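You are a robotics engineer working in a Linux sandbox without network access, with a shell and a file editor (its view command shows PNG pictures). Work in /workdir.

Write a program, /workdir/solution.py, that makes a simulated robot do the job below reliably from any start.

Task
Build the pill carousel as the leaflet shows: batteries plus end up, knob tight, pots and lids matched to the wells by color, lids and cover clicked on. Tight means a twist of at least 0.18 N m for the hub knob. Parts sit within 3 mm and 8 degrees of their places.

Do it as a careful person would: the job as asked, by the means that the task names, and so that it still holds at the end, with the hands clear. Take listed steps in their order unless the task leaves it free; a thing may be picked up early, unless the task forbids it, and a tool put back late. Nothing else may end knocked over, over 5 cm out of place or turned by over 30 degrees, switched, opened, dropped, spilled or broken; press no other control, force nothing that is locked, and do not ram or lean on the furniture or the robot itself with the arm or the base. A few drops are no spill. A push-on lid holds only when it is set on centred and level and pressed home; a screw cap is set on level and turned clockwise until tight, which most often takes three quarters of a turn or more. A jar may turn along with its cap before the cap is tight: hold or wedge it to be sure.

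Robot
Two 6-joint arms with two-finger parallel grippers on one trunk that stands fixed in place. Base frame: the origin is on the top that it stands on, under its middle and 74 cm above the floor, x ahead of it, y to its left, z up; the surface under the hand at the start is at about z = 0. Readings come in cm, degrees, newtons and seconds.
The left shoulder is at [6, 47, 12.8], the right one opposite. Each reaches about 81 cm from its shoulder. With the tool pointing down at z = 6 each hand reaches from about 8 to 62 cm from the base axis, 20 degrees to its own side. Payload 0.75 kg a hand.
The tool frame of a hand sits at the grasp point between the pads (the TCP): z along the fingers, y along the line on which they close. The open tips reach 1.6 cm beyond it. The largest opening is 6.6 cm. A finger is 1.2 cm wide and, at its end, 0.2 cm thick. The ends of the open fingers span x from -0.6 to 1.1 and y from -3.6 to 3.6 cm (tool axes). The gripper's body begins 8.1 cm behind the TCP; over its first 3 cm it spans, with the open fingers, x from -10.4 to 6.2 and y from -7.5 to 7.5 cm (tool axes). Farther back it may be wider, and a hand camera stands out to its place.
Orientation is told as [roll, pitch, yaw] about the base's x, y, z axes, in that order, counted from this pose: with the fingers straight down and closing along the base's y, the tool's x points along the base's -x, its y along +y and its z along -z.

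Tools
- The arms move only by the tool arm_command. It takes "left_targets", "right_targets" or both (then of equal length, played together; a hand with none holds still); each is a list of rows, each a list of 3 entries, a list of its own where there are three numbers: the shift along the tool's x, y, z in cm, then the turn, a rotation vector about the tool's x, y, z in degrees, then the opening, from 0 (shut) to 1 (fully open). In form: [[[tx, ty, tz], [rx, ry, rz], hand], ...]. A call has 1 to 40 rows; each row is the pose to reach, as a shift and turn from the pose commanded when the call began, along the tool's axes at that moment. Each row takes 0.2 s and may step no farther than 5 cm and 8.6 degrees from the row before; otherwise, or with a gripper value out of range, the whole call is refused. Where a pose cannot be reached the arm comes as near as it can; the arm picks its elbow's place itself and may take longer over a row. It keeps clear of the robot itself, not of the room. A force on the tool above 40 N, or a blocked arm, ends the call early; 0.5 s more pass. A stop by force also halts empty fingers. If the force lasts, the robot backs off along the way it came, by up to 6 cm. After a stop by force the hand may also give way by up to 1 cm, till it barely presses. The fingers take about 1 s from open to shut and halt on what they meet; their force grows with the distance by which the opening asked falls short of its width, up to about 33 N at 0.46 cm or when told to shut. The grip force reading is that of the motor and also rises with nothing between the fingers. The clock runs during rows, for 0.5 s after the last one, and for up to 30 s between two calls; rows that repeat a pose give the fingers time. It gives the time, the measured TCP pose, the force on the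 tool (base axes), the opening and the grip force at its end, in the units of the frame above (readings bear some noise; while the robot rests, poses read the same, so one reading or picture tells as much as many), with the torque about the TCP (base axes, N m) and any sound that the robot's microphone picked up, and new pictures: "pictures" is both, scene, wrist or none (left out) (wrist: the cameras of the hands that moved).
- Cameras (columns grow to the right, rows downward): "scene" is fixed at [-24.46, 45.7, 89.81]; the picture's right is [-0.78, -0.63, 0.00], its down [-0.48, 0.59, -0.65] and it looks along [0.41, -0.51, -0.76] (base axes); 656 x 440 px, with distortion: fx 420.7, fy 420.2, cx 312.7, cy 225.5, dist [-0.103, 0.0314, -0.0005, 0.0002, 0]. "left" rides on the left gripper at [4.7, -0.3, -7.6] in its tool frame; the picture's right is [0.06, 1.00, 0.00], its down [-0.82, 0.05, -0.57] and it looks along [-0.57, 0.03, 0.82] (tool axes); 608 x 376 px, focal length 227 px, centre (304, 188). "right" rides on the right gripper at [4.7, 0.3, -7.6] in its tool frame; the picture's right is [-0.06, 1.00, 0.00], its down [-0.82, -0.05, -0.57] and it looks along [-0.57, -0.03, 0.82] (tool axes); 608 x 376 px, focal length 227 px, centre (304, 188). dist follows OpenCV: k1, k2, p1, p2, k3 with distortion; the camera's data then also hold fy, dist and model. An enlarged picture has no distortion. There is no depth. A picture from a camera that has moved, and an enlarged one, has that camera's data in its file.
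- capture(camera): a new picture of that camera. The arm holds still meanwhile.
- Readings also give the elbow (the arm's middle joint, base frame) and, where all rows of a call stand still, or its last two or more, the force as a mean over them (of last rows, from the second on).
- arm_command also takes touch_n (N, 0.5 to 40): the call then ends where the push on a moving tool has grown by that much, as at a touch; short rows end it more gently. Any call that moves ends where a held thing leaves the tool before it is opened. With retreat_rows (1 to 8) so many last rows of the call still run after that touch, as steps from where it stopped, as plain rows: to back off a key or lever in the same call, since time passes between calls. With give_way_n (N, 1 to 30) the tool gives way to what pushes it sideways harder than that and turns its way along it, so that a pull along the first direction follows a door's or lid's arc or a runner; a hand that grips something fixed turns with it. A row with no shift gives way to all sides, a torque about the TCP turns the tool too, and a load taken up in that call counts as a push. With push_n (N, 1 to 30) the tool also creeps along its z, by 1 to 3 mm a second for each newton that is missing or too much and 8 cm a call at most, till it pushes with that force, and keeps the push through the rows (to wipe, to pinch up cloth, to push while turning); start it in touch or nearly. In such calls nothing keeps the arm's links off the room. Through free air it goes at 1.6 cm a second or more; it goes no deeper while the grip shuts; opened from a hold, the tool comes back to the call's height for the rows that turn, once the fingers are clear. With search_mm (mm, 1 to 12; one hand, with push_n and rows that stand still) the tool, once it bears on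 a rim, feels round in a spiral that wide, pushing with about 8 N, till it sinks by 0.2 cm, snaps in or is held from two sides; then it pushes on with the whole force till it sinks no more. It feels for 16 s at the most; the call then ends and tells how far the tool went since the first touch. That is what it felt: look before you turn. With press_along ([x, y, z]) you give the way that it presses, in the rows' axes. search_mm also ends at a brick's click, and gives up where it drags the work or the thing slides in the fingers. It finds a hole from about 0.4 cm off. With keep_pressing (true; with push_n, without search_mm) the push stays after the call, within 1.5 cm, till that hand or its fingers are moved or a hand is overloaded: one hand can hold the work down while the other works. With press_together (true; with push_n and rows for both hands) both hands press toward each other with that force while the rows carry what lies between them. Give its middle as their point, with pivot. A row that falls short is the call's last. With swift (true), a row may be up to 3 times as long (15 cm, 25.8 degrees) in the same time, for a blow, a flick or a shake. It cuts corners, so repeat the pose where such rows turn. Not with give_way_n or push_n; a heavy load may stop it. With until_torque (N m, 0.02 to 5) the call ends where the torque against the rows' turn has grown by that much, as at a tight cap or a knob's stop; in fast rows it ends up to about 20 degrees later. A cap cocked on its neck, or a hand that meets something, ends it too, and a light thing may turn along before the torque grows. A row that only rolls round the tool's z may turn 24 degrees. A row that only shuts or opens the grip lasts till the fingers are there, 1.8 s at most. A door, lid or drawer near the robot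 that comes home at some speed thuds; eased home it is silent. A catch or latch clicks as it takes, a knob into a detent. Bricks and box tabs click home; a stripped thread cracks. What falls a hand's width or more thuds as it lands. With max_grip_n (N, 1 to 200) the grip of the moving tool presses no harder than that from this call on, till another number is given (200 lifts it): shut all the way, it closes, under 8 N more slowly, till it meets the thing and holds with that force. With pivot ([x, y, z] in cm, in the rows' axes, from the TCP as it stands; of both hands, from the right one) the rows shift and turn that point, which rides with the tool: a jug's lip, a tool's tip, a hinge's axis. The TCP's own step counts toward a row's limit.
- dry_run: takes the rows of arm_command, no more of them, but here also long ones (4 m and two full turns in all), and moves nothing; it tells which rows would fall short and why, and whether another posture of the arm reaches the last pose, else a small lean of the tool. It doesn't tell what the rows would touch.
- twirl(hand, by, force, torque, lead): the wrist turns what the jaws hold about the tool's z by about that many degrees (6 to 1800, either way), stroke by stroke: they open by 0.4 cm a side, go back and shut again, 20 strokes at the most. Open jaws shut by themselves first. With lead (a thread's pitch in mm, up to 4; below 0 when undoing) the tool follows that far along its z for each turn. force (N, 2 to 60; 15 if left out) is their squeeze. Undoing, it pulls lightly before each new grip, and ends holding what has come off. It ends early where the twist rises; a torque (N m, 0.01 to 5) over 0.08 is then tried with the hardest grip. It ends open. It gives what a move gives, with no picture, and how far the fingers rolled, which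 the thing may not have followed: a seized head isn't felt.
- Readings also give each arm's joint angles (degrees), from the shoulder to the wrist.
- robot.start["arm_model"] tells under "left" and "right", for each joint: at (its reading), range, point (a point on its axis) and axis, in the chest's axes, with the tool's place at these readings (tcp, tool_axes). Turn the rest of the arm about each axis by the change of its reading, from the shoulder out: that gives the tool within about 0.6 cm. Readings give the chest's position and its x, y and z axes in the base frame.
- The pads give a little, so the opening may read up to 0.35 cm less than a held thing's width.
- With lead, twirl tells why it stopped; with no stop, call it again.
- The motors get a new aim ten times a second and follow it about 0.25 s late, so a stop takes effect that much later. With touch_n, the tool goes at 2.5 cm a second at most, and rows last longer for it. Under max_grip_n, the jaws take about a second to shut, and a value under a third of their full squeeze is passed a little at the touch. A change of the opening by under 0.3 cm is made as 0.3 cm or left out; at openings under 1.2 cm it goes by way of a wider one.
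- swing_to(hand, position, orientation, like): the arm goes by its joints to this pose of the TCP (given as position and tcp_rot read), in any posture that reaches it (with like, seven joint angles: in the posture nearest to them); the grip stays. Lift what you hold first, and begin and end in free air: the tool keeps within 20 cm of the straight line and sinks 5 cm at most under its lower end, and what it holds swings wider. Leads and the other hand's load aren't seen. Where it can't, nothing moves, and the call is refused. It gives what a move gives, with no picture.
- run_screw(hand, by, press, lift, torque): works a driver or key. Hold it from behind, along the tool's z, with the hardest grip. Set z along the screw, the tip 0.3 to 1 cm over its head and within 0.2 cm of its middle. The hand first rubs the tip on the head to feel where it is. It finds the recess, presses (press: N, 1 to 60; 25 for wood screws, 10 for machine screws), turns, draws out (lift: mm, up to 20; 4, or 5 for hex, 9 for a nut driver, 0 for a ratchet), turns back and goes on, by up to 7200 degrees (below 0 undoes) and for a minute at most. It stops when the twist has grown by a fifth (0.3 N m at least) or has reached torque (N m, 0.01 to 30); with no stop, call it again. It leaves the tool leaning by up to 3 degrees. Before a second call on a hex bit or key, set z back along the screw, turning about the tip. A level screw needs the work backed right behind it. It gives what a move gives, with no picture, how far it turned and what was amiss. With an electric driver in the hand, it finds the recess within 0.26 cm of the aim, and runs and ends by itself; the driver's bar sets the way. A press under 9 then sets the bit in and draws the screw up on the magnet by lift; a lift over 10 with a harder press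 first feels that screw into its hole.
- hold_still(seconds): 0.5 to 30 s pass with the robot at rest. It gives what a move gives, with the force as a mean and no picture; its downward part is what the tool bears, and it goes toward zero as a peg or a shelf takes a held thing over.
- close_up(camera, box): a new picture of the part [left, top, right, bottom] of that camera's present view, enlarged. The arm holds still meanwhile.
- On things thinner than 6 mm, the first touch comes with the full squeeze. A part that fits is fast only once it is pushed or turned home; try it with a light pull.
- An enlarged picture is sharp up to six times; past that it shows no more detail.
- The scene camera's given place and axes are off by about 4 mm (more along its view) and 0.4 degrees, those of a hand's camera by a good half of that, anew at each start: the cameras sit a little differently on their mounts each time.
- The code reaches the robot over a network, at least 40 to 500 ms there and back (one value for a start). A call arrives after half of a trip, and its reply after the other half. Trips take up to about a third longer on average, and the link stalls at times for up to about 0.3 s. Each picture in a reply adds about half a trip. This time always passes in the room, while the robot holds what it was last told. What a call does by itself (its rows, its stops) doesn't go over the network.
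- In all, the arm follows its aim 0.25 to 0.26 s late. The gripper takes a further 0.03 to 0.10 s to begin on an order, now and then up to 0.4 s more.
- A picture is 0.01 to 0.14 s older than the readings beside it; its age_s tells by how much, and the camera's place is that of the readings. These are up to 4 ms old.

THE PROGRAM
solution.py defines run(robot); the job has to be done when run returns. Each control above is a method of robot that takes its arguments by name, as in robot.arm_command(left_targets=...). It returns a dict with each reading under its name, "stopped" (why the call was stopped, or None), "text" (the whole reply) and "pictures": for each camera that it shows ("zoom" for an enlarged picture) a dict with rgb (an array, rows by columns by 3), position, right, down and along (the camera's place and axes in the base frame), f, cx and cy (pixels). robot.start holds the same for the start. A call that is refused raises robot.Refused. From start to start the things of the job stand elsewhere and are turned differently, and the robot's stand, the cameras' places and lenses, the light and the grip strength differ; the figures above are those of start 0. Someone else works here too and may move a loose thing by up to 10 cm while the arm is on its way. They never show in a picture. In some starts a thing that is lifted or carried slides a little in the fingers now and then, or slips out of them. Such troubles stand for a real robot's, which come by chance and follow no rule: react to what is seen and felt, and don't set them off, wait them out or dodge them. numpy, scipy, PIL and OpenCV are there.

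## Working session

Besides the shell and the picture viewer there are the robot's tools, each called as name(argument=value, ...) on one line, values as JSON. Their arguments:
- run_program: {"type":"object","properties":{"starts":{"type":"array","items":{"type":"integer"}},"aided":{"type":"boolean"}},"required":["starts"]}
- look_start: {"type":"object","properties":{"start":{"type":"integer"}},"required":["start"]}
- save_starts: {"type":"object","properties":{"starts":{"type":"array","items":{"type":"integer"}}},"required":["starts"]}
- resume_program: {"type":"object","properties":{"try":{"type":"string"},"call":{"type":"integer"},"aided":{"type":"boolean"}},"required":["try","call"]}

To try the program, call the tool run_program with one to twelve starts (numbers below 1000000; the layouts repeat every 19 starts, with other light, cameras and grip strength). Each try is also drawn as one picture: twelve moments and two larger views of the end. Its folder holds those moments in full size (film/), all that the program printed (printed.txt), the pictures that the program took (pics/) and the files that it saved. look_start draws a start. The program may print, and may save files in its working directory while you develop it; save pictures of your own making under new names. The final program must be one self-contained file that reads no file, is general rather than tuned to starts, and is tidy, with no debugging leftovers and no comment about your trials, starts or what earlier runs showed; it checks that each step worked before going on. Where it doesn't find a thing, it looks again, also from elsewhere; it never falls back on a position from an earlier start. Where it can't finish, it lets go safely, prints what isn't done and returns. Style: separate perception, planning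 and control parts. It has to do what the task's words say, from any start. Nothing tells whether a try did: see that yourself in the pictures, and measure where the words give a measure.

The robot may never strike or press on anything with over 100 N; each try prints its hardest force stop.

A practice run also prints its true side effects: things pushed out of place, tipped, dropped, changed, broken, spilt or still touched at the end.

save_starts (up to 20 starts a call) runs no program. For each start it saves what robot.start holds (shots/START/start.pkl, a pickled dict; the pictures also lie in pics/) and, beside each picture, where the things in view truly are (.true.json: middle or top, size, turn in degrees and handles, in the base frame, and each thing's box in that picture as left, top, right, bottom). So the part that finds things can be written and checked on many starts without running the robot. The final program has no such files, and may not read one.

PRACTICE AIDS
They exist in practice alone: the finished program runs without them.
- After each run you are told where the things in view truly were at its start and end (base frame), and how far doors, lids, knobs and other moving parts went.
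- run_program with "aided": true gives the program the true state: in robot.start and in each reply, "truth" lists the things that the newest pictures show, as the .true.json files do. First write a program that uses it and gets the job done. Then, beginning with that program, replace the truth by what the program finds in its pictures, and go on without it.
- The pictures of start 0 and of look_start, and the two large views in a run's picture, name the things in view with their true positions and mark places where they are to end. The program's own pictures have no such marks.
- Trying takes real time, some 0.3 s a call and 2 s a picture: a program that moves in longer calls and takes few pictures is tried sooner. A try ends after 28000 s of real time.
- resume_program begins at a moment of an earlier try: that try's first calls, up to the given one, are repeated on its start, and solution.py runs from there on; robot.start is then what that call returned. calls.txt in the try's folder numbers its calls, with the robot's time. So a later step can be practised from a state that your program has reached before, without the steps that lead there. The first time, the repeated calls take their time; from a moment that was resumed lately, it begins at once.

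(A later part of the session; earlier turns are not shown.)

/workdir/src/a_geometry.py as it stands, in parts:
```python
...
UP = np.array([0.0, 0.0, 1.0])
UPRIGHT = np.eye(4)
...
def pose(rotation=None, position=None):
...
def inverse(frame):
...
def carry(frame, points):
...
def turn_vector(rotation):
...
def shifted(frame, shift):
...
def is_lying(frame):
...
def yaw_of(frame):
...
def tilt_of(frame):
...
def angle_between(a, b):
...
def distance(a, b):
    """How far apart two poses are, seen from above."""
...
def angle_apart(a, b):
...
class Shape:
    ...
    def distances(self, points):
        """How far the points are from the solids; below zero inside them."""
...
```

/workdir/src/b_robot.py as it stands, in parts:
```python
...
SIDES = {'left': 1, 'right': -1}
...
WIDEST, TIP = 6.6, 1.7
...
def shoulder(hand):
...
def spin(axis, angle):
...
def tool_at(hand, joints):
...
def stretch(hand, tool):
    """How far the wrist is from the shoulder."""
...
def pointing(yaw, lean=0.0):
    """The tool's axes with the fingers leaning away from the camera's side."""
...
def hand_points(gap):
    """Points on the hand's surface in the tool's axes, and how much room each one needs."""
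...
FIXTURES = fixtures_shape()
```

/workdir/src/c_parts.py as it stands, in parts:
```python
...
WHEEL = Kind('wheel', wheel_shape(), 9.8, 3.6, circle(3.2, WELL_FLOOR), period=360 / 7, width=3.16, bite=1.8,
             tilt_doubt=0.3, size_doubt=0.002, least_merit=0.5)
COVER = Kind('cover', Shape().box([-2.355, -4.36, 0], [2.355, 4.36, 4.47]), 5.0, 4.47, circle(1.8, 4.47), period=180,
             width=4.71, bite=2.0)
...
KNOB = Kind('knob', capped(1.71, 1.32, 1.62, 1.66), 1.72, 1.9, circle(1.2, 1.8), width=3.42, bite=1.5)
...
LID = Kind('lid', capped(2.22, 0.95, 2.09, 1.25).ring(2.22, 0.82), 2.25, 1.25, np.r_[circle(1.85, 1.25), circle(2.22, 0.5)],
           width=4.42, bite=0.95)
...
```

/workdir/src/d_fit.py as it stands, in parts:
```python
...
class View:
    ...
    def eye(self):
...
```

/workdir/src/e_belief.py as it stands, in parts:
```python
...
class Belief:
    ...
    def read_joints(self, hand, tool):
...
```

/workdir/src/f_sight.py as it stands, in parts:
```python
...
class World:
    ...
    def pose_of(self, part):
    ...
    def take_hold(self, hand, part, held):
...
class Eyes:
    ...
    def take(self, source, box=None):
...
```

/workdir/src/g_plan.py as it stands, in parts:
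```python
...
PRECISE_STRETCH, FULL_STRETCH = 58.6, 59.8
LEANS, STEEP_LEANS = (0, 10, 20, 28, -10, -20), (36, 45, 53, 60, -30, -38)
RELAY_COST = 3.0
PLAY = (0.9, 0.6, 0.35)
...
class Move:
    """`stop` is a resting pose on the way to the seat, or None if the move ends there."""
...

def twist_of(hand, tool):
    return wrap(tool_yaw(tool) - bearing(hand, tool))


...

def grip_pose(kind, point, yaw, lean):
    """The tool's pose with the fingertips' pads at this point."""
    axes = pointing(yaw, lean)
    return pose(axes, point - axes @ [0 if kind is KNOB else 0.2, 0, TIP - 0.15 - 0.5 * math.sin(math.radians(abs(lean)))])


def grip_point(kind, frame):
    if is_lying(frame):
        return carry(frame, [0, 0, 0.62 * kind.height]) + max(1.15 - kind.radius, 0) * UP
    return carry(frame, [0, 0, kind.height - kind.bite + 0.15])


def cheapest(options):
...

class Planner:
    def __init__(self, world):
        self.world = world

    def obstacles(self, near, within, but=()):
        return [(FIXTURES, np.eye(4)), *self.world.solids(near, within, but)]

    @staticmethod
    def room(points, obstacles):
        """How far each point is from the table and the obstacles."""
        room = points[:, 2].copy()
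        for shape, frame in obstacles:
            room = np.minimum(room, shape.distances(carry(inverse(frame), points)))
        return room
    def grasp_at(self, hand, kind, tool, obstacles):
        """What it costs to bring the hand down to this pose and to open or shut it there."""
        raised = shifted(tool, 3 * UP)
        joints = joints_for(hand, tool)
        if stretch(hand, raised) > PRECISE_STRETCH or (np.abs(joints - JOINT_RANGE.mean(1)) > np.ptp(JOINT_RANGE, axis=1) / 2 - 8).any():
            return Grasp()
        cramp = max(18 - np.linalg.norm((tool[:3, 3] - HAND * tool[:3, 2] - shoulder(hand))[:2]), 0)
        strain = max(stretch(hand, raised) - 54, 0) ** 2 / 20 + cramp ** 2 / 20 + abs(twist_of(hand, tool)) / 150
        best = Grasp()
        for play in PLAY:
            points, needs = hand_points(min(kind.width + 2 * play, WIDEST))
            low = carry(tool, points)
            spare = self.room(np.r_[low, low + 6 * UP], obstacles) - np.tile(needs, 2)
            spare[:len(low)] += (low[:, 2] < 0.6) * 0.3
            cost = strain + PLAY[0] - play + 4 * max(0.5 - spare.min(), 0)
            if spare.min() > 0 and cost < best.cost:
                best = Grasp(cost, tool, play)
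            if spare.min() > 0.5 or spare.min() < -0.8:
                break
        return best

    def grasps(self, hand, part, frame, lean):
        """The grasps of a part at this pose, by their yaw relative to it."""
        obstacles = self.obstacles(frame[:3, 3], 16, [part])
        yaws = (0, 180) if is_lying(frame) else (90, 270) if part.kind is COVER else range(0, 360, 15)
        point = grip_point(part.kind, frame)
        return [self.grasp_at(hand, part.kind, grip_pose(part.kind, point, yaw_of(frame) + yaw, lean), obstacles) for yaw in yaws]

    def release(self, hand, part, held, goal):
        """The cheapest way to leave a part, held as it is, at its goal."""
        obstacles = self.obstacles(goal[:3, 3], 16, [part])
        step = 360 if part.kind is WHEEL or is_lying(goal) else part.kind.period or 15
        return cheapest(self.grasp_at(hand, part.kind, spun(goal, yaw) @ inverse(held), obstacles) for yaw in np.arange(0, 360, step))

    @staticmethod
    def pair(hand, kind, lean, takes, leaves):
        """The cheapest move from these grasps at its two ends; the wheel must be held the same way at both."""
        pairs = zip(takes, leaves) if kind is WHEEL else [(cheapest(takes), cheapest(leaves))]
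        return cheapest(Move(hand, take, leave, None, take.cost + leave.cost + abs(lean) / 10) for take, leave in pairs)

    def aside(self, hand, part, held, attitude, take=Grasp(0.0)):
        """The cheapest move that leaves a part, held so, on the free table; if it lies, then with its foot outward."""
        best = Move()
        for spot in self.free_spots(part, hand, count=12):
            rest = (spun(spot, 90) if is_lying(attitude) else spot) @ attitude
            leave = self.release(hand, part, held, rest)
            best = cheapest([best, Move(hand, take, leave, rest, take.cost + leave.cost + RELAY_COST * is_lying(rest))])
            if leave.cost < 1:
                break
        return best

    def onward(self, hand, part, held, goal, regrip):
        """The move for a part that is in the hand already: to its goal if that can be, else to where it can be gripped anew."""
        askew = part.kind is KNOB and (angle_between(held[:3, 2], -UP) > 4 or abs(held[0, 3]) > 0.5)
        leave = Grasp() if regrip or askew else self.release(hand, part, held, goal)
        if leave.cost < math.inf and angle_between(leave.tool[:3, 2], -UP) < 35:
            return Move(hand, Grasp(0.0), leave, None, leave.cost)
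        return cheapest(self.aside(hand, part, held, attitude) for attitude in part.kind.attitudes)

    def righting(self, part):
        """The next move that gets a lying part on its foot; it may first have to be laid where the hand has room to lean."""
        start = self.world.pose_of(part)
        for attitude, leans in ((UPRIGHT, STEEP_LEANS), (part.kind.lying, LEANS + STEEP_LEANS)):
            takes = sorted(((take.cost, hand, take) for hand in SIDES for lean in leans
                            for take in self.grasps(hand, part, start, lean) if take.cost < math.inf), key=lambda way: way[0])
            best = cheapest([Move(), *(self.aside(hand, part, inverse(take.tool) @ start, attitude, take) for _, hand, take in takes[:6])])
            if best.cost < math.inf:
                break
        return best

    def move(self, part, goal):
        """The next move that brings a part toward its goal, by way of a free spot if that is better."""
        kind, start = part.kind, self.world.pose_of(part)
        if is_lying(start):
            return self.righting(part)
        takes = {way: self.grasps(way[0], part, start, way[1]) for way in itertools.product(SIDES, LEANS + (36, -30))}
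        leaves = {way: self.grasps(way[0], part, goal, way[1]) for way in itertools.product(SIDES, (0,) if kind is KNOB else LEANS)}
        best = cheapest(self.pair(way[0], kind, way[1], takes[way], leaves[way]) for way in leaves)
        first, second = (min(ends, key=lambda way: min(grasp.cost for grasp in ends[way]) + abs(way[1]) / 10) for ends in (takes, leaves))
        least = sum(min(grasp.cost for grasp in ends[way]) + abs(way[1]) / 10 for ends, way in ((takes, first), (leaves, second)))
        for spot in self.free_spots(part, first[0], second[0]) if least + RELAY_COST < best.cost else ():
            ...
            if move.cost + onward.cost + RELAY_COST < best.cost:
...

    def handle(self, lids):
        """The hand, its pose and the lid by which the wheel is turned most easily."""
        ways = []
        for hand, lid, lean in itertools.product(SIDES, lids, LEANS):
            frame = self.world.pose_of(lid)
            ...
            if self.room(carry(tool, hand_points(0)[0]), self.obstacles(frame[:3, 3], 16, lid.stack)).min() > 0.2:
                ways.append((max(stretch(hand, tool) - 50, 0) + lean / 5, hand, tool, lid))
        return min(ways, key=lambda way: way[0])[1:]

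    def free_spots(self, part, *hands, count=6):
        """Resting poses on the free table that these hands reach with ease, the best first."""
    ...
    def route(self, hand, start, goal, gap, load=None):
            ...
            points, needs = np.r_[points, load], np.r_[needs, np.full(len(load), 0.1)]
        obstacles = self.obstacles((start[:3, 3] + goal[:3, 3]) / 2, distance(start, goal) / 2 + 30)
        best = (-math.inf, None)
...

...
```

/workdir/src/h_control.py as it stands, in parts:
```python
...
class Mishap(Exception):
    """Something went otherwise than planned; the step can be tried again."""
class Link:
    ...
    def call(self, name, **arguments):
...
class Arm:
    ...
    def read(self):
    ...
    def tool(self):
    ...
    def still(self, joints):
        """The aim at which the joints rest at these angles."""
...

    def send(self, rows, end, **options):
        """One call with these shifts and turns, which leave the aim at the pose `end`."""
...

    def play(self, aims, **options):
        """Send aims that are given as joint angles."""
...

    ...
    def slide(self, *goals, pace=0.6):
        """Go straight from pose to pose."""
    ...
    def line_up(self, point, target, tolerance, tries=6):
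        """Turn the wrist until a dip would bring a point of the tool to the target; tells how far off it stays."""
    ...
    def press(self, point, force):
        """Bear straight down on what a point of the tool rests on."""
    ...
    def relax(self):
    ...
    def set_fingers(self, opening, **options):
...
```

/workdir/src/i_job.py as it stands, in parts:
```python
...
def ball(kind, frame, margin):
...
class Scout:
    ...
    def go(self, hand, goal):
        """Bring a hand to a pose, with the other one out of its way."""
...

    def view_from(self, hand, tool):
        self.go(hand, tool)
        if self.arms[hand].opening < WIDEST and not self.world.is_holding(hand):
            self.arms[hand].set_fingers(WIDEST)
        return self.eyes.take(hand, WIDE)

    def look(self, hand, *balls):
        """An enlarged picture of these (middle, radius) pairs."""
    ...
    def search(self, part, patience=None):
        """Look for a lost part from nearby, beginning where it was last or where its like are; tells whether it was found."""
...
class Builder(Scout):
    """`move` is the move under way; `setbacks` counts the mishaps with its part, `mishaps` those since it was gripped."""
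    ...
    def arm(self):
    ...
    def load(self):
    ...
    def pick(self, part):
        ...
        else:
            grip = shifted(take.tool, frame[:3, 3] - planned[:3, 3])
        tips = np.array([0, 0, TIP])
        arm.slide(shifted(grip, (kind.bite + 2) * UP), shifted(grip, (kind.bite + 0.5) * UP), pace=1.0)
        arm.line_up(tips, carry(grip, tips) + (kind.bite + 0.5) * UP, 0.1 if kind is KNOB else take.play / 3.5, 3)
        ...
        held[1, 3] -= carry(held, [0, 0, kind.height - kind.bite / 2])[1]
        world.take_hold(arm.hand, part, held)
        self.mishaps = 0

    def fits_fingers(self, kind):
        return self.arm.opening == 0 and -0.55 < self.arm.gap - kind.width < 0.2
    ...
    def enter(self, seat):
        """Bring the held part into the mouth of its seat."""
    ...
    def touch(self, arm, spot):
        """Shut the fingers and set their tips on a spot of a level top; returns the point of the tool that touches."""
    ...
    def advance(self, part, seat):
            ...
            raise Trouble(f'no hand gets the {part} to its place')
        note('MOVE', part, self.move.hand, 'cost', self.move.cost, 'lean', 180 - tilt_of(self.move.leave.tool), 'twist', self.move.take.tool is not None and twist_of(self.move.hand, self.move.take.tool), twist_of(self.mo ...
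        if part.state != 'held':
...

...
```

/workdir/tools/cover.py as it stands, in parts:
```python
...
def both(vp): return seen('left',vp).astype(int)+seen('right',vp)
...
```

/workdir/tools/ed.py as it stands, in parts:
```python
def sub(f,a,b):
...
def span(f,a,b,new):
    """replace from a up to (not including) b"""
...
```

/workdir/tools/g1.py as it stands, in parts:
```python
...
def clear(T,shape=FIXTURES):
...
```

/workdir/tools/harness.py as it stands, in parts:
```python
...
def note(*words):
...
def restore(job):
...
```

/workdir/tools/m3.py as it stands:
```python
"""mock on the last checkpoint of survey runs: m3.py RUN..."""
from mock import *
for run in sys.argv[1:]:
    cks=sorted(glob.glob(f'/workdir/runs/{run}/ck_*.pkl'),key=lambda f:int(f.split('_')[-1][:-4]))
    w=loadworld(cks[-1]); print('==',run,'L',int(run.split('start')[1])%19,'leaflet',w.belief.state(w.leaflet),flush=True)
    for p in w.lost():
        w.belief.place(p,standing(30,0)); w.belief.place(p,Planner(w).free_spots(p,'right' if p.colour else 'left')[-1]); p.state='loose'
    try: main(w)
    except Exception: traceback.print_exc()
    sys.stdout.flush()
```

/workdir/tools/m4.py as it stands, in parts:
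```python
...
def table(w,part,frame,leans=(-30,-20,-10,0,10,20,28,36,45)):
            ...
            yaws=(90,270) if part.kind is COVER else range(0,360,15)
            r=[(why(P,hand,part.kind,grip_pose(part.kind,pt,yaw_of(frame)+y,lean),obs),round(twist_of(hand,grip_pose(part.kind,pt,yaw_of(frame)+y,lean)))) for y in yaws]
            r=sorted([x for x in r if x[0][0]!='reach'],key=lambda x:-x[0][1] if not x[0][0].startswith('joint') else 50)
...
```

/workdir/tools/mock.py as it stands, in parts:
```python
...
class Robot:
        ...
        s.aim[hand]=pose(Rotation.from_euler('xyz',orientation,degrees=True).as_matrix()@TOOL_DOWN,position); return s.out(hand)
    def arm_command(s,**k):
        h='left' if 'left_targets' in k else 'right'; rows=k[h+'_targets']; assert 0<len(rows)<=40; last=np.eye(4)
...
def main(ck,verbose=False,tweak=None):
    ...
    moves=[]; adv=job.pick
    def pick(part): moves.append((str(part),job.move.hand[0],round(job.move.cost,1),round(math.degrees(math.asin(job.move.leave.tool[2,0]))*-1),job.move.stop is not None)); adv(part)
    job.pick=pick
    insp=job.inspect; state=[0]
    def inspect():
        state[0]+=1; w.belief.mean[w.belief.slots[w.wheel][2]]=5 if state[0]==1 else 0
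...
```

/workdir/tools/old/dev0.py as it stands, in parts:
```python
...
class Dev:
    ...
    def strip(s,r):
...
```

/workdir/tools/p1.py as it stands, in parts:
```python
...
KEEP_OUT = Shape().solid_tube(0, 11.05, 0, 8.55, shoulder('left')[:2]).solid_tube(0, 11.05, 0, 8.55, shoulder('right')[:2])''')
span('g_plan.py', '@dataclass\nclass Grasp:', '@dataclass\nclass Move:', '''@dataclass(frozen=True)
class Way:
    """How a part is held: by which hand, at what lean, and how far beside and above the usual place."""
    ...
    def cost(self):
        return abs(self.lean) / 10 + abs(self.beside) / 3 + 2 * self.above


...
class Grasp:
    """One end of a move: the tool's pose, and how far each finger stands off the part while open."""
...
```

```bash
cd /workdir/tools && python p1.py && cat > p2.py <<'E'
from ed import *
g='g_plan.py'
sub(g,"LEANS, STEEP_LEANS = (0, 10, 20, 28, -10, -20), (36, 45, 53, 60, -30, -38)","LEANS, ODD_LEANS, STEEP_LEANS = (0, 10, 20, 28, -10), (36, -20, -30), (36, 45, 53, 60, -30, -38)")
sub(g,"return abs(self.lean) / 10 + abs(self.beside) / 3 + 2 * self.above","return abs(self.lean) / 10 + (self.lean < 0) + abs(self.beside) / 3 + 2 * self.above")
sub(g,'''def twist_of(hand, tool):''','''def lean_of(tool):
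    return math.degrees(math.atan2(-tool[2, 0], -tool[2, 2]))


def twist_of(hand, tool):''')
span(g,'def grip_pose(','def grip_point(','''def grip_pose(kind, point, yaw, way):
    """The tool's pose with the fingertips' pads at this point."""
    axes = pointing(yaw, way.lean)
    pads = [0 if kind is KNOB else 0.2, 0, TIP - 0.15 - 0.5 * math.sin(math.radians(abs(way.lean)))]
    return pose(axes, point + spin(2, yaw) @ [way.beside, 0, way.above] - axes @ pads)


''')
sub(g,'''class Planner:
    def __init__(self, world):
        self.world = world
''','''class Planner:
    """`failed` holds the grasps that have been tried in vain since the last one that worked."""

    def __init__(self, world):
        self.world, self.failed = world, []
''')
sub(g,'''        best = Grasp()
        for play in PLAY:
            points, needs = hand_points(min(kind.width + 2 * play, WIDEST))
            low = carry(tool, points)
            spare = self.room(np.r_[low, low + 6 * UP], obstacles) - np.tile(needs, 2)
            spare[:len(low)] += (low[:, 2] < 0.6) * 0.3
            cost = strain + PLAY[0] - play + 4 * max(0.5 - spare.min(), 0)
            if spare.min() > 0 and cost < best.cost:
                best = Grasp(cost, tool, play)
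            if spare.min() > 0.5 or spare.min() < -0.8:
                break
        return best
''','''        strain += 6 * sum(distance(tool, other) < 1 and angle_apart(tool, other) < 12 for other in self.failed)
        best = Grasp()
        for play in PLAY:
            points, needs = hand_points(min(kind.width + 2 * play, WIDEST))
            low = carry(tool, points)
            spare = self.room(np.r_[low, low + 6 * UP], obstacles) - np.tile(needs, 2)
            spare[:len(low)] += (low[:, 2] < 0.6) * 0.3
            berth = self.berth(hand, tool, points)
            cost = strain + PLAY[0] - play + 4 * max(0.5 - spare.min(), 0) + 4 * max(1.2 - berth, 0)
            if spare.min() > 0 and berth > -0.7 and cost < best.cost:
                best = Grasp(cost, tool, play)
            if (spare.min() > 0.5 and berth > 1.2) or spare.min() < -0.8:
                break
        return best

    def berth(self, hand, tool, points):
        """How far these points of a hand stay from the space about the arm's foot that the robot refuses to enter."""
        if distance(tool, pose(None, shoulder(hand))) > 28:
            return math.inf
        return KEEP_OUT.distances(carry(tool_at(hand, self.world.belief.read_joints(hand, tool)), points)).min()
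''')
span(g,'    def grasps(self','    def release(','''    def grasps(self, part, frame, way):
        """The grasps of a part at this pose, by their yaw relative to it."""
        obstacles = self.obstacles(frame[:3, 3], 16, [part])
        yaws = (0, 180) if is_lying(frame) else (90, 270) if part.kind is COVER else range(0, 360, 15)
        point = grip_point(part.kind, frame)
        return [self.grasp_at(way.hand, part.kind, grip_pose(part.kind, point, yaw_of(frame) + yaw, way), obstacles) for yaw in yaws]

''')
span(g,'    def pair(hand','    def aside(','''    def pair(kind, way, takes, leaves):
        """The cheapest move from these grasps at its two ends; the wheel must be held the same way at both."""
        pairs = zip(takes, leaves) if kind is WHEEL else [(cheapest(takes), cheapest(leaves))]
        return cheapest(Move(way.hand, take, leave, None, take.cost + leave.cost + way.cost) for take, leave in pairs)

''')
sub(g,"if leave.cost < math.inf and angle_between(leave.tool[:3, 2], -UP) < 35:","if leave.cost < math.inf and angle_between(leave.tool[:3, 2], -UP) < 35 and lean_of(leave.tool) > -15:")
sub(g,"(part.kind.lying, LEANS + STEEP_LEANS)","(part.kind.lying, {*LEANS, *ODD_LEANS, *STEEP_LEANS})")
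sub(g,"self.grasps(hand, part, start, lean) if take.cost < math.inf), key=lambda way: way[0])","self.grasps(part, start, Way(hand, lean)) if take.cost < math.inf), key=lambda option: option[0])")
span(g,"        takes = {way: self.grasps(way[0]","    def handle(",'''        direct = [Way(hand, lean) for hand in SIDES for lean in ((0,) if kind is KNOB else LEANS)]
        makeshift = itertools.product(SIDES, LEANS + ODD_LEANS, *(((0, -2.8, 2.8), (0, 0.9)) if kind is COVER else ()))
        takes = {way: self.grasps(part, start, way) for way in itertools.starmap(Way, makeshift)}
        leaves = {way: self.grasps(part, goal, way) for way in direct}
        best = cheapest(self.pair(kind, way, takes[way], leaves[way]) for way in direct)
        first, second = (min(ends, key=lambda way: cheapest(ends[way]).cost + way.cost) for ends in (takes, leaves))
        least = cheapest(takes[first]).cost + first.cost + cheapest(leaves[second]).cost + second.cost
        for spot in self.free_spots(part, first.hand, second.hand) if least + RELAY_COST < best.cost else ():
            move = self.pair(kind, first, takes[first], self.grasps(part, spot, first))
            onward = self.pair(kind, second, self.grasps(part, spot, second), leaves[second])
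            if move.cost + onward.cost + RELAY_COST < best.cost:
                best = Move(move.hand, move.take, move.leave, spot, move.cost + onward.cost + RELAY_COST)
        return best

''')
sub(g,"max(stretch(hand, tool) - 50, 0) + lean / 5","max(stretch(hand, tool) - 50, 0) + abs(lean) / 5")
sub(g,"        ways = []\n        for hand, lid, lean","        options = []\n        for hand, lid, lean")
sub(g,"ways.append((max(stretch","options.append((max(stretch")
sub(g,"return min(ways, key=lambda way: way[0])[1:]","return min(options, key=lambda option: option[0])[1:]")
sub(g,"obstacles = self.obstacles((start[:3, 3] + goal[:3, 3]) / 2, distance(start, goal) / 2 + 30)","obstacles = [(KEEP_OUT, UPRIGHT), *self.obstacles((start[:3, 3] + goal[:3, 3]) / 2, distance(start, goal) / 2 + 30)]")
sub(g,"[(FIXTURES, np.eye(4)),","[(FIXTURES, UPRIGHT),")
h='h_control.py'
span(h,'    def send(self','    def play(','''    def targets(self, rows):
        return {f'{self.hand}_targets': [[shift.tolist(), vector.tolist(), min(self.opening / WIDEST, 1.0)] for shift, vector in rows]}

    def reaches(self, tool):
        """Whether the robot would let the hand go straight to this pose."""
        move = inverse(self.aim) @ tool_at(self.hand, self.still(self.belief.read_joints(self.hand, tool)))
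        return 'fall short' not in self.link.call('dry_run', **self.targets([(move[:3, 3], turn_vector(move[:3, :3]))]))['text']

    def send(self, rows, end, **options):
        """One call with these shifts and turns, which leave the aim at the pose `end`."""
        reply = self.link.call('arm_command', **self.targets(rows), **options)
        if reply['stopped'] or 'out of reach' in reply['text']:
            self.aim, self.aim_known = self.read, False
            raise Mishap(reply['stopped'] or f'the {self.hand} arm fell short')
        self.aim = end

''')
j='i_job.py'
sub(j,'''    def view_from(self, hand, tool):
        self.go(hand, tool)
''','''    def view_from(self, hand, tool):
        """A picture from this pose, or from as near it as the hand gets."""
        with contextlib.suppress(Mishap):
            self.go(hand, tool)
''')
sub(j,'''        tips = np.array([0, 0, TIP])
''','''        self.planner.failed.append(take.tool)
        if not arm.reaches(shifted(grip, -0.3 * UP)):
            raise Mishap(f'the {part} is out of reach that way')
        tips = np.array([0, 0, TIP])
''')
sub(j,'''        world.take_hold(arm.hand, part, held)
        self.mishaps = 0
''','''        world.take_hold(arm.hand, part, held)
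        self.planner.failed.clear()
        self.mishaps = 0
''')
sub(j,"180 - tilt_of(self.move.leave.tool)","lean_of(self.move.leave.tool)")
E
python p2.py && python - <<'E'
s=open('mock.py').read()
s=s.replace("    def arm_command(s,**k):","    def dry_run(s,**k): return {'text':''}\n    def arm_command(s,**k):")
s=s.replace("    def pick(part): moves","    def pick(part):\n        b=job.planner.berth(job.move.hand,job.move.take.tool,hand_points(min(part.kind.width+2*job.move.take.play,6.6))[0])\n        if b<1.2: print('  berth',part,round(b,2),'cost',round(job.move.cost,1),'lean',round(lean_of(job.move.take.tool)))\n        moves")
open('mock.py','w').write(s)
s=open('m4.py').read().replace("yaw_of(frame)+y,lean)","yaw_of(frame)+y,Way(hand,lean))"); open('m4.py','w').write(s)
E
cd .. && python tools/build.py dev && cd tools && timeout 500 python m3.py 018_start20 018_start19 2>&1 | cut -c1-330
```

```text
2216 lines
== 018_start20 L 1 leaflet [53.42  6.54 -0.77]
  berth cover 1.18 cost 8.7 lean 28
   tight route -0.2
  berth bushing 1.08 cost 6.6 lean -20
INSPECT [] [-0.  0.  5.]
INSPECT [] [-0.  0.  0.]
calls 443 time 946 cpu 63 moves 32 leans [('cover', 28), ('bushing', -20), ('yellow pot', 20)] max cost 8.7 left []
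== 018_start19 L 0 leaflet [49.45  1.77 -0.29]
  berth battery 0.95 cost 4.8 lean 0
   tight route -0.2
   tight route -0.6
   tight route -0.2
INSPECT [] [-0.01 -0.    5.  ]
INSPECT [] [-0.01 -0.    0.  ]
calls 369 time 780 cpu 53 moves 25 leans [('battery', -20), ('bushing', 28), ('green pot', 20)] max cost 6.8 left []
```

```bash
cd /workdir && cat > exp/lid.py <<'E'
def _show(robot, tag, near=(35.4, 15.4)):
    seen = {}
    for cam in ('scene', 'left'):
        r = robot.capture(camera=cam)
        things = r['truth']['things'] if isinstance(r['truth'], dict) and 'things' in r['truth'] else r['truth']
        if isinstance(things, dict): things = [t for v in things.values() for t in (v['things'] if isinstance(v, dict) else v)]
        for t in things:
            if 'centre' in t and math.hypot(t['centre'][0] - near[0], t['centre'][1] - near[1]) < 1.5: seen[t['name']] = (t['centre'], t.get('tilt'), t.get('foot_top_z'))
    note('TRUTH', tag, seen)


def _main(robot):
    log = _pickle.load(open('/workdir/runs/020_start31/log.pkl', 'rb'))
    for i in range(439, 451):
        name, arguments, old = log[i]
        r = getattr(robot, name)(**arguments)
        note(i, name, r.get('left_position'), old.get('left_position'), r.get('left_contact_force'), re.findall('heard.*', r['text']))
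        if i in (443, 448, 450):
            try: _show(robot, i)
            except Exception: note(_traceback.format_exc())
    robot.start = dict(r, pictures=robot.start['pictures'])
    job = Builder(robot); restore(job)
    arm, lid = job.arm, job.world.lids['yellow']
    tip = job.touch(arm, carry(job.world.pose_of(lid), [0, 0, lid.kind.height + 0.25]))
    for force in (17, 27):
        arm.press(tip, force)
    arm.relax(); arm.slide(shifted(arm.tool, 3 * UP))
    _show(robot, 'pressed again')
E
python tools/build.py dev exp/lid.py 020_start31:450 && cd tools && (nohup python m3.py 018_start21 018_start23 018_start26 018_start28 018_start29 018_start31 018_start34 018_start36 018_start37 018_start41 > ../view/mock.txt 2>&1 &) ; python - <<'E'
import pickle,glob
for f in sorted(glob.glob('/workdir/runs/00*/log.pkl'))[:40]:
    try:
        L=pickle.load(open(f,'rb'))
        r=L[0][2] if isinstance(L[0],tuple) else L[0]
        if 'truth' in r: print(f,type(r['truth']),str(r['truth'])[:300]); break
    except Exception as e: pass
E
```

```text
2248 lines
/workdir/runs/004_start14/log.pkl <class 'list'> [{'name': 'carousel base', 'centre': [29.9, 5.8, 3.5], 'size': [27.0, 23.8, 7.0], 'yaw': -90.0, 'tilt': 0, 'foot_top_z': [0.0, 7.0]}, {'name': 'battery', 'centre': [22.2, 50.5, 2.5], 'size': [2.6, 2.6, 5.0], 'yaw': -150.0, 'tilt': 0, 'foot_top_z': [0.0, 5.0]}, {'name': 'battery', 'centre': [45.0, 58
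```

resume_program(try="020_start31", call=438, aided=true)

```text
start 31: the program ran to its end; ended at 1021 s after 28 calls; force stops 0; side effects: none; picture: runs/022_start31/film.png
truly, at the start (base frame, cm): carousel base middle [32.5, 5.9, 3.5], turned -90.0 degrees; battery middle [21.2, 48.5, 2.5], turned -117.0 degrees; battery middle [13.4, 29.1, 2.5], turned 0.0 degrees; pill pot middle [9.1, -1.8, 1.7], turned 54.0 degrees; pill pot middle [26.7, -38.5, 1.7], turned 148.0 degrees; pill pot middle [31.9, -30.8, 1.7], turned -97.0 degrees; pill pot middle [13.4, -23.0, 1.7], turned -93.0 degrees; pill pot middle [22.3, -13.4, 1.7], turned -90.0 degrees; pill pot middle [25.8, -24.4, 1.7], turned -95.0 degrees; pill pot middle [30.3, -15.3, 1.7], turned 100.0 degrees; brass bushing middle [22.4, 37.9, 1.9], turned 62.0 degrees; day wheel middle [39.5, 34.3, 1.8], turned -61.0 degrees; pill pot lid middle [42.9, -38.6, 0.6], turned -30.0 degrees; pill pot lid middle [62.6, -18.9, 0.6], turned 156.0 degrees; pill pot lid middle [47.4, -13.1, 0.6], turned 118.0 degrees; pill pot lid middle [39.5, -30.1, 0.6], turned -77.0 degrees
truly, at the end (base frame, cm): carousel base middle [32.5, 6.0, 3.5], turned -90.0 degrees; pill pot middle [27.4, 9.3, 4.5], turned -23.0 degrees; pill pot middle [30.0, 14.3, 4.5], turned -108.0 degrees; pill pot middle [39.6, 11.9, 4.5], turned -32.0 degrees; pill pot middle [39.6, 6.3, 4.5], turned -76.0 degrees; pill pot middle [35.1, 3.0, 4.5], turned -19.0 degrees; pill pot middle [29.8, 4.4, 4.5], turned 129.0 degrees; day wheel middle [33.8, 9.2, 4.2], turned -91.0 degrees; pill pot lid middle [42.9, -38.6, 0.6], turned -30.0 degrees; pill pot lid middle [62.6, -18.9, 0.6], turned 156.0 degrees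; pill pot lid middle [35.4, 15.4, 5.9], turned 176.0 degrees; pill pot lid middle [39.6, 11.9, 5.9], turned 13.0 degrees; pill pot lid middle [48.6, -2.9, 0.6], turned -76.0 degrees; pill pot lid middle [53.0, -30.4, 0.6], turned -8.0 degrees; pill pot lid middle [39.2, -19.4, 0.6], turned -45.0 degrees; battery cover middle [34.0, -4.5, 5.7], turned 90.0 degrees
```

```bash
cd /workdir; cut -c1-250 runs/022_start31/notes.txt; cat view/mock.txt | cut -c1-260
```

```text
[1 p0 2s] 439 arm_command [35.83, 15.5, 8.13] [35.86, 15.51, 8.11] [7.2, -7.4, -0.7] []
[2 p0 6s] 440 arm_command [35.71, 15.57, 7.36] [35.71, 15.59, 7.39] [-0.3, -1.2, -1.1] []
[3 p0 8s] 441 arm_command [35.75, 15.59, 7.36] [35.67, 15.57, 7.4] [1.1, -0.8, -0.3] []
[4 p0 10s] 442 arm_command [35.71, 15.54, 7.37] [35.71, 15.6, 7.4] [-1.6, -0.3, -0.6] []
[5 p0 11s] 443 arm_command [35.81, 15.55, 11.89] [35.71, 15.56, 11.9] [4.3, -4.1, 0.8] []
[7 p2 12s] TRUTH 443 {'pill pot': ([35.4, 15.5, 4.5], 0, [2.8, 6.2]), 'pill pot lid': ([35.3, 15.5, 6.1], 0, [5.4, 6.7])}
[8 p3 13s] 444 close_up None None None []
[9 p3 14s] 445 arm_command [35.68, 15.65, 11.88] [35.7, 15.54, 11.91] [-4.2, 4.8, -2.1] []
[10 p3 15s] 446 arm_command [35.53, 15.68, 9.19] [35.69, 15.52, 9.2] [-4.5, 4.8, -1.4] []
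[11 p3 18s] 447 arm_command [35.6, 15.63, 8.54] [35.58, 15.59, 8.55] [-3.1, 5.0, -1.6] []
[12 p3 21s] 448 arm_command [35.63, 15.57, 8.37] [35.61, 15.55, 8.48] [-2.0, 2.2, 19.0] ['heard: snap']
[14 p5 23s] TRUTH 448 {'pill pot': ([35.4, 15.5, 4.5], 0, [2.8, 6.2]), 'pill pot lid': ([35.4, 15.5, 5.9], 0, [5.3, 6.6])}
[15 p5 26s] 449 arm_command [35.59, 15.6, 8.42] [35.6, 15.56, 8.52] [-1.8, 3.0, -3.0] []
[16 p5 28s] 450 arm_command [35.47, 15.69, 11.54] [35.57, 15.69, 11.56] [-3.4, 4.4, -2.6] []
[18 p7 29s] TRUTH 450 {'pill pot': ([35.4, 15.5, 4.5], 0, [2.8, 6.2]), 'pill pot lid': ([35.4, 15.5, 5.9], 0, [5.3, 6.6])}
[20 p7 32s]    slide off [-0.1  -0.04 -0.05] F [-0.4, -1.6, -0.6]
[20 p7 32s]    line up 0 [-0.16  0.03]
[21 p7 33s]    line up 1 [-0.08 -0.  ]
[22 p7 35s]    dip moved [-0.01  0.07 -0.02 -0.15 -0.15  0.  ]
[23 p7 38s]    press 17 z [35.56 15.47  6.5 ] F [-0.1, -0.7, 22.2] 
[24 p7 41s]    press 27 z [35.55 15.41  6.48] F [4.5, -4.5, 34.7] 
[26 p7 45s]    slide off [-0.11  0.11  0.09] F [-4.9, 4.8, -2.6]
[28 p9 46s] TRUTH pressed again {'pill pot': ([35.4, 15.4, 4.5], 0, [2.8, 6.2]), 'pill pot lid': ([35.4, 15.4, 5.9], 0, [5.3, 6.6])}
[28 p9 46s] END cpu 1.54
== 018_start21 L 2 leaflet [54.68 -3.22 -1.05]
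   tight route -0.3
INSPECT [] [-0.  0.  5.]
INSPECT [] [-0.  0.  0.]
calls 338 time 704 cpu 46 moves 22 leans [('green pot', 20), ('orange pot', -10), ('blue lid', 20)] max cost 6.3 left []
== 018_start23 L 4 leaflet [53.62  6.74 -0.24]
   tight route -0.1
INSPECT [] [-0.01 -0.    5.  ]
INSPECT [] [-0.01 -0.    0.  ]
calls 368 time 776 cpu 56 moves 25 leans [('cover', 20), ('green pot', 20), ('blue lid', 20)] max cost 4.6 left []
== 018_start26 L 7 leaflet [53.42 -2.61 -0.18]
  berth orange pot 1.06 cost 1.1 lean 0
INSPECT [] [-0.  0.  5.]
INSPECT [] [-0.  0.  0.]
calls 344 time 710 cpu 37 moves 23 leans [('battery', 28), ('battery', 20), ('cover', 20)] max cost 7.6 left []
== 018_start28 L 9 leaflet [55.    6.08  0.9 ]
  berth battery 1.09 cost 5.7 lean -10
   tight route -0.2
INSPECT [] [-0. -0.  5.]
INSPECT [] [-0. -0.  0.]
calls 403 time 854 cpu 61 moves 28 leans [('battery', -10), ('cover', 20), ('red pot', 20), ('blue pot', 20), ('blue lid', 20)] max cost 6.2 left []
== 018_start29 L 10 leaflet [53.94 -1.24  0.9 ]
   tight route -0.2
INSPECT [] [-0. -0.  5.]
INSPECT [] [-0. -0.  0.]
calls 369 time 776 cpu 50 moves 25 leans [('green pot', 20)] max cost 4.5 left []
== 018_start31 L 12 leaflet [54.26  6.69 -0.32]
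   tight route -0.2
INSPECT [] [-0. -0.  5.]
INSPECT [] [-0. -0.  0.]
calls 404 time 862 cpu 53 moves 28 leans [('cover', 20), ('red pot', 20), ('blue pot', 20), ('orange lid', -20), ('blue lid', 20)] max cost 11.4 left []
== 018_start34 L 15 leaflet [54.87 12.21  0.02]
  berth battery 1.16 cost 2.9 lean -10
   tight route -0.2
  berth knob 0.75 cost 2.4 lean 0
INSPECT [] [-0. -0.  5.]
INSPECT [] [-0. -0.  0.]
calls 403 time 854 cpu 64 moves 28 leans [('battery', -10), ('battery', -10), ('blue pot', 20), ('blue lid', 20)] max cost 5.0 left []
== 018_start36 L 17 leaflet [54.55  6.16  1.31]
   tight route -0.7
INSPECT [] [-0. -0.  5.]
INSPECT [] [-0. -0.  0.]
calls 412 time 883 cpu 51 moves 29 leans [('battery', -20), ('cover', 20), ('blue pot', 28)] max cost 6.4 left []
== 018_start37 L 18 leaflet [54.05  1.29  1.76]
   tight route -0.2
   tight route -0.9
INSPECT [] [ 0. -0.  5.]
INSPECT [] [ 0. -0.  0.]
calls 314 time 642 cpu 33 moves 20 leans [] max cost 3.5 left []
== 018_start41 L 3 leaflet [55.25  6.59 -0.21]
   tight route -0.2
INSPECT [] [-0. -0.  5.]
INSPECT [] [-0. -0.  0.]
calls 403 time 857 cpu 46 moves 28 leans [('battery', 20), ('battery', 20), ('cover', 28), ('purple pot', 20), ('blue pot', 28), ('purple lid', 20)] max cost 7.2 left []
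```

```bash
cd /workdir && python - <<'E'
s=open('exp/lid.py').read()
i=s.index('def _main')
open('exp/lid2.py','w').write(s[:i]+'''def _main(robot):
    job = Builder(robot); restore(job)
    _show(robot, 'as left')
    arm, lid = job.arm, job.world.lids['yellow']
    job.look('left', ball(LID, job.world.pose_of(lid), 1))
    tip = job.touch(arm, carry(job.world.pose_of(lid), [0, 0, lid.kind.height + 0.25]))
    note(arm.read[:3, 3])
    for force in (6, 12, 17, 22, 27):
        arm.press(tip, force)
        note(arm.read[:3, 3])
        _show(robot, force)
    arm.relax(); arm.slide(shifted(arm.tool, 3 * UP))
    _show(robot, 'pressed again')
''')
E
python tools/build.py dev exp/lid2.py 020_start31:450
```

```text
2244 lines
```

resume_program(try="020_start31", call=450, aided=true)

```text
start 31: the program ran to its end; ended at 1029 s after 26 calls; force stops 0; side effects: none; picture: runs/023_start31/film.png
truly, at the start (base frame, cm): carousel base middle [32.5, 5.9, 3.5], turned -90.0 degrees; battery middle [21.2, 48.5, 2.5], turned -117.0 degrees; battery middle [13.4, 29.1, 2.5], turned 0.0 degrees; pill pot middle [9.1, -1.8, 1.7], turned 54.0 degrees; pill pot middle [26.7, -38.5, 1.7], turned 148.0 degrees; pill pot middle [31.9, -30.8, 1.7], turned -97.0 degrees; pill pot middle [13.4, -23.0, 1.7], turned -93.0 degrees; pill pot middle [22.3, -13.4, 1.7], turned -90.0 degrees; pill pot middle [25.8, -24.4, 1.7], turned -95.0 degrees; pill pot middle [30.3, -15.3, 1.7], turned 100.0 degrees; brass bushing middle [22.4, 37.9, 1.9], turned 62.0 degrees; day wheel middle [39.5, 34.3, 1.8], turned -61.0 degrees; pill pot lid middle [42.9, -38.6, 0.6], turned -30.0 degrees; pill pot lid middle [62.6, -18.9, 0.6], turned 156.0 degrees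; pill pot lid middle [47.4, -13.1, 0.6], turned 118.0 degrees; pill pot lid middle [39.5, -30.1, 0.6], turned -77.0 degrees
truly, at the end (base frame, cm): carousel base middle [32.5, 6.0, 3.5], turned -90.0 degrees; pill pot middle [27.4, 9.3, 4.5], turned -23.0 degrees; pill pot middle [30.0, 14.3, 4.5], turned -108.0 degrees; pill pot middle [39.6, 11.9, 4.5], turned -32.0 degrees; pill pot middle [39.6, 6.3, 4.5], turned -76.0 degrees; pill pot middle [35.1, 3.0, 4.5], turned -19.0 degrees; pill pot middle [29.8, 4.3, 4.5], turned 129.0 degrees; day wheel middle [33.8, 9.2, 4.2], turned -91.0 degrees; pill pot lid middle [42.9, -38.6, 0.6], turned -30.0 degrees; pill pot lid middle [62.6, -18.9, 0.6], turned 156.0 degrees; pill pot lid middle [35.3, 15.4, 6.1], turned 176.0 degrees; pill pot lid middle [48.6, -2.9, 0.6], turned -76.0 degrees; pill pot lid middle [53.0, -30.4, 0.6], turned -8.0 degrees; pill pot lid middle [39.2, -19.4, 0.6], turned -45.0 degrees; battery cover middle [34.0, -4.5, 5.7], turned 90.0 degrees; hub knob middle [33.9, 9.1, 7.1], turned -69.0 degrees
```

```bash
cd /workdir; cut -c1-250 runs/023_start31/notes.txt
```

```text
[2 p2 2s] TRUTH as left {'pill pot': ([35.3, 15.5, 4.5], 0, [2.8, 6.2]), 'pill pot lid': ([35.3, 15.5, 6.1], 0, [5.4, 6.7])}
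[5 p3 4s]    slide off [-0.07  0.02 -0.09] F [-1.8, 0.3, -2.3]
[5 p3 4s]    line up 0 [-0.14  0.08]
[6 p3 5s]    line up 1 [-0.04  0.08]
[7 p3 8s]    dip moved [ 0.04 -0.13 -0.01  0.12 -0.29  0.08]
[7 p3 8s] [35.61 15.5   8.55]
[8 p3 11s]    press 6 z [35.52 15.45  6.67] F [1.6, -1.5, 12.6] 
[8 p3 11s] [35.61 15.49  8.52]
[10 p5 13s] TRUTH 6 {'pill pot lid': ([35.3, 15.4, 6.1], 0, [5.4, 6.7])}
[11 p5 16s]    press 12 z [35.55 15.44  6.65] F [4.5, -4.7, 18.1] 
[11 p5 16s] [35.63 15.49  8.5 ]
[13 p7 19s] TRUTH 12 {'pill pot lid': ([35.3, 15.4, 6.1], 1, [5.4, 6.7])}
[14 p7 22s]    press 17 z [35.58 15.45  6.63] F [-0.5, 0.2, 21.1] 
[14 p7 22s] [35.66 15.5   8.48]
[16 p9 24s] TRUTH 17 {'pill pot lid': ([35.3, 15.4, 6.0], 0, [5.4, 6.7])}
[17 p9 27s]    press 22 z [35.6  15.42  6.62] F [2.3, -3.1, 29.7] 
[17 p9 27s] [35.68 15.47  8.47]
[19 p11 32s] TRUTH 22 {'pill pot lid': ([35.3, 15.4, 6.0], 1, [5.4, 6.7])}
[20 p11 36s]    press 27 z [35.62 15.4   6.61] F [1.8, -0.6, 32.3] 
[20 p11 36s] [35.69 15.46  8.46]
[22 p13 38s] TRUTH 27 {'pill pot lid': ([35.4, 15.4, 6.0], 1, [5.4, 6.7])}
[24 p13 43s]    slide off [ 0.01 -0.03  0.21] F [0.1, -0.2, -0.6]
[26 p15 44s] TRUTH pressed again {'pill pot lid': ([35.3, 15.4, 6.1], 0, [5.4, 6.7])}
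[26 p15 44s] END cpu 1.20
```

```bash
cd /workdir && python - <<'E'
s=open('exp/lid.py').read()
i=s.index('def _main')
open('exp/lid3.py','w').write(s[:i]+'''def _main(robot):
    job = Builder(robot); restore(job)
    arm, world = job.arm, job.world
    for colour, near in (('yellow', (35.4, 15.4)), ('green', (39.6, 11.9))):
        lid = world.lids[colour]
        frame = world.pose_of(lid)
        take = cheapest(job.planner.grasps(lid, frame, Way('left')))
        arm.opening = LID.width + 2 * min(take.play, 0.6)
        job.go('left', shifted(take.tool, 4 * UP))
        arm.slide(shifted(take.tool, 1.5 * UP))
        tips = np.array([0, 0, TIP])
        arm.line_up(tips, carry(take.tool, tips) + 1.5 * UP, 0.1, 3)
        arm.slide(shifted(take.tool, 0.2 * UP))
        arm.set_fingers(0, max_grip_n=200)
        note('gap', arm.gap)
        here = arm.tool
        arm.slide(shifted(here, 0.9 * UP), pace=0.3)
        _show(robot, colour + ' lifted', near)
        job.look('left', ball(LID, frame, 3))
        arm.slide(here, pace=0.3)
        arm.set_fingers(LID.width + 1.0)
        arm.slide(shifted(here, 4 * UP))
        _show(robot, colour + ' back', near)
''')
E
python tools/build.py dev exp/lid3.py 020_start31:450
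```

```text
2254 lines
```

resume_program(try="020_start31", call=450, aided=true)

```text
start 31: the program ran to its end; ended at 1044 s after 27 calls; force stops 0; side effects: none; picture: runs/024_start31/film.png
truly, at the start (base frame, cm): carousel base middle [32.5, 5.9, 3.5], turned -90.0 degrees; battery middle [21.2, 48.5, 2.5], turned -117.0 degrees; battery middle [13.4, 29.1, 2.5], turned 0.0 degrees; pill pot middle [9.1, -1.8, 1.7], turned 54.0 degrees; pill pot middle [26.7, -38.5, 1.7], turned 148.0 degrees; pill pot middle [31.9, -30.8, 1.7], turned -97.0 degrees; pill pot middle [13.4, -23.0, 1.7], turned -93.0 degrees; pill pot middle [22.3, -13.4, 1.7], turned -90.0 degrees; pill pot middle [25.8, -24.4, 1.7], turned -95.0 degrees; pill pot middle [30.3, -15.3, 1.7], turned 100.0 degrees; brass bushing middle [22.4, 37.9, 1.9], turned 62.0 degrees; day wheel middle [39.5, 34.3, 1.8], turned -61.0 degrees; pill pot lid middle [42.9, -38.6, 0.6], turned -30.0 degrees; pill pot lid middle [62.6, -18.9, 0.6], turned 156.0 degrees; pill pot lid middle [47.4, -13.1, 0.6], turned 118.0 degrees; pill pot lid middle [39.5, -30.1, 0.6], turned -77.0 degrees
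truly, at the end (base frame, cm): carousel base middle [32.5, 6.0, 3.5], turned -90.0 degrees; pill pot middle [27.4, 9.3, 4.5], turned -22.0 degrees; pill pot middle [30.0, 14.2, 4.5], turned -108.0 degrees; pill pot middle [39.7, 11.9, 4.5], turned -32.0 degrees; pill pot middle [39.6, 6.3, 4.5], turned -75.0 degrees; pill pot middle [35.1, 3.0, 4.5], turned -18.0 degrees; pill pot middle [29.8, 4.3, 4.5], turned 130.0 degrees; day wheel middle [33.8, 9.2, 4.2], turned -91.0 degrees; pill pot lid middle [42.9, -38.6, 0.6], turned -30.0 degrees; pill pot lid middle [62.6, -18.9, 0.6], turned 156.0 degrees; pill pot lid middle [35.3, 15.4, 6.1], turned 176.0 degrees; pill pot lid middle [39.7, 11.9, 5.9], turned 13.0 degrees; pill pot lid middle [48.6, -2.9, 0.6], turned -76.0 degrees; pill pot lid middle [53.0, -30.4, 0.6], turned -8.0 degrees; pill pot lid middle [39.2, -19.4, 0.6], turned -45.0 degrees; battery cover middle [34.0, -4.5, 5.7], turned 90.0 degrees
```

```bash
cd /workdir; d=$(ls -d runs/*_start31 | tail -1); echo $d; cut -c1-250 $d/notes.txt; ls $d/pics
```

```text
runs/024_start31
[1 p0 1s]    travel left miss [ 0.14 -0.   -0.06  0.03 -0.07 -0.1 ] bias [ 0.   -0.03  0.14  0.   -0.13  0.  ]
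[2 p0 3s]    slide off [-0.04 -0.06 -0.06] F [1.6, -1.6, -1.5]
[2 p0 3s]    line up 0 [-0.04 -0.06]
[3 p0 4s]    slide off [-0.15 -0.03 -0.11] F [-2.3, 1.6, -1.4]
[4 p0 6s] gap 4.26
[5 p0 9s]    slide off [-0.03  0.01  0.05] F [-0.2, 1.2, -1.7]
[7 p2 11s] TRUTH yellow lifted {'pill pot lid': ([35.2, 15.4, 7.0], 0, [6.4, 7.7]), 'pill pot': ([35.3, 15.4, 5.5], 0, [3.7, 7.2])}
[9 p3 15s]    slide off [ 0.01 -0.04 -0.01] F [0.2, 0.0, 0.3]
[11 p3 18s]    slide off [ 0.11 -0.1   0.03] F [3.9, -4.2, 1.0]
[13 p5 20s] TRUTH yellow back {'pill pot': ([35.3, 15.4, 4.5], 0, [2.8, 6.2]), 'pill pot lid': ([35.3, 15.4, 6.1], 0, [5.4, 6.7])}
[14 p5 21s]    travel left miss [ 0.03  0.04 -0.12 -0.03  0.33 -0.14] bias [ 0.   -0.04  0.13  0.   -0.14  0.  ]
[15 p5 23s]    slide off [ 0.07 -0.14 -0.15] F [7.0, -7.2, -0.3]
[15 p5 23s]    line up 0 [ 0.09 -0.15]
[16 p5 24s]    line up 1 [0.   0.02]
[17 p5 25s]    slide off [-0.12  0.01 -0.09] F [-2.2, 1.3, -1.0]
[18 p5 28s] gap 4.34
[19 p5 30s]    slide off [ 0.03  0.06 -0.03] F [1.3, -0.6, -0.1]
[21 p7 32s] TRUTH green lifted {'pill pot': ([39.7, 12.0, 5.4], 0, [3.7, 7.1]), 'pill pot lid': ([39.7, 12.0, 6.8], 0, [6.2, 7.5])}
[23 p8 36s]    slide off [ 0.06 -0.04 -0.  ] F [-2.8, 2.9, -1.8]
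[25 p8 38s]    slide off [-0.01 -0.    0.21] F [-6.4, 5.8, -2.3]
[27 p10 40s] TRUTH green back {'pill pot': ([39.7, 11.9, 4.5], 0, [2.8, 6.2]), 'pill pot lid': ([39.7, 11.9, 5.9], 0, [5.3, 6.6])}
[27 p10 40s] END cpu 1.54
510_scene.json
510_scene.png
511_left.json
511_left.png
512_zoom.json
512_zoom.png
516_scene.json
516_scene.png
517_left.json
517_left.png
524_scene.json
524_scene.png
525_left.json
525_left.png
526_zoom.json
526_zoom.png
530_scene.json
530_scene.png
531_left.json
531_left.png
```

```bash
cd /workdir
cat > tools/sumr.py <<'E'
"""short account of runs: sumr.py PREFIX..."""
import sys,glob,re,collections
for pre in sys.argv[1:]:
  for d in sorted(glob.glob(f'/workdir/runs/{pre}*')):
    try: L=open(d+'/notes.txt').read().split('\n')
    except Exception: print(d,'no notes'); continue
    s=int(re.search(r'start(\d+)',d).group(1))
    ev=[l for l in L if re.search('MISHAP|SEARCH|STOPPED|REFUSED|Trouble:|Error|LOST \[.+\]|SLID',l) and 'twist' not in l and 'torque' not in l]
    print('==',d.split('/')[-1],'L',s%19,'moves',sum('MOVE' in l for l in L),[l for l in L if 'END' in l][-1:],open(d+'/printed.txt').read().strip()[-200:])
    for l in ev[:24]: print('   ',l[:170])
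    if len(ev)>24: print('    ...',len(ev))
    print('   ',[l[l.index('INSPECT'):] for l in L if 'INSPECT' in l][-3:],'nip',max([float(re.findall(r'\[([^\]]*)\]',l)[1].split(',')[2]) for l in L if '  nip ' in l]+[0]),'snaps',sum('press' in l and 'snap' in l for l in L),'forces',collections.Counter(l.split('press ')[1].split()[0] for l in L if '  press ' in l).most_common())
E
python tools/build.py dev
```

```text
2216 lines
```

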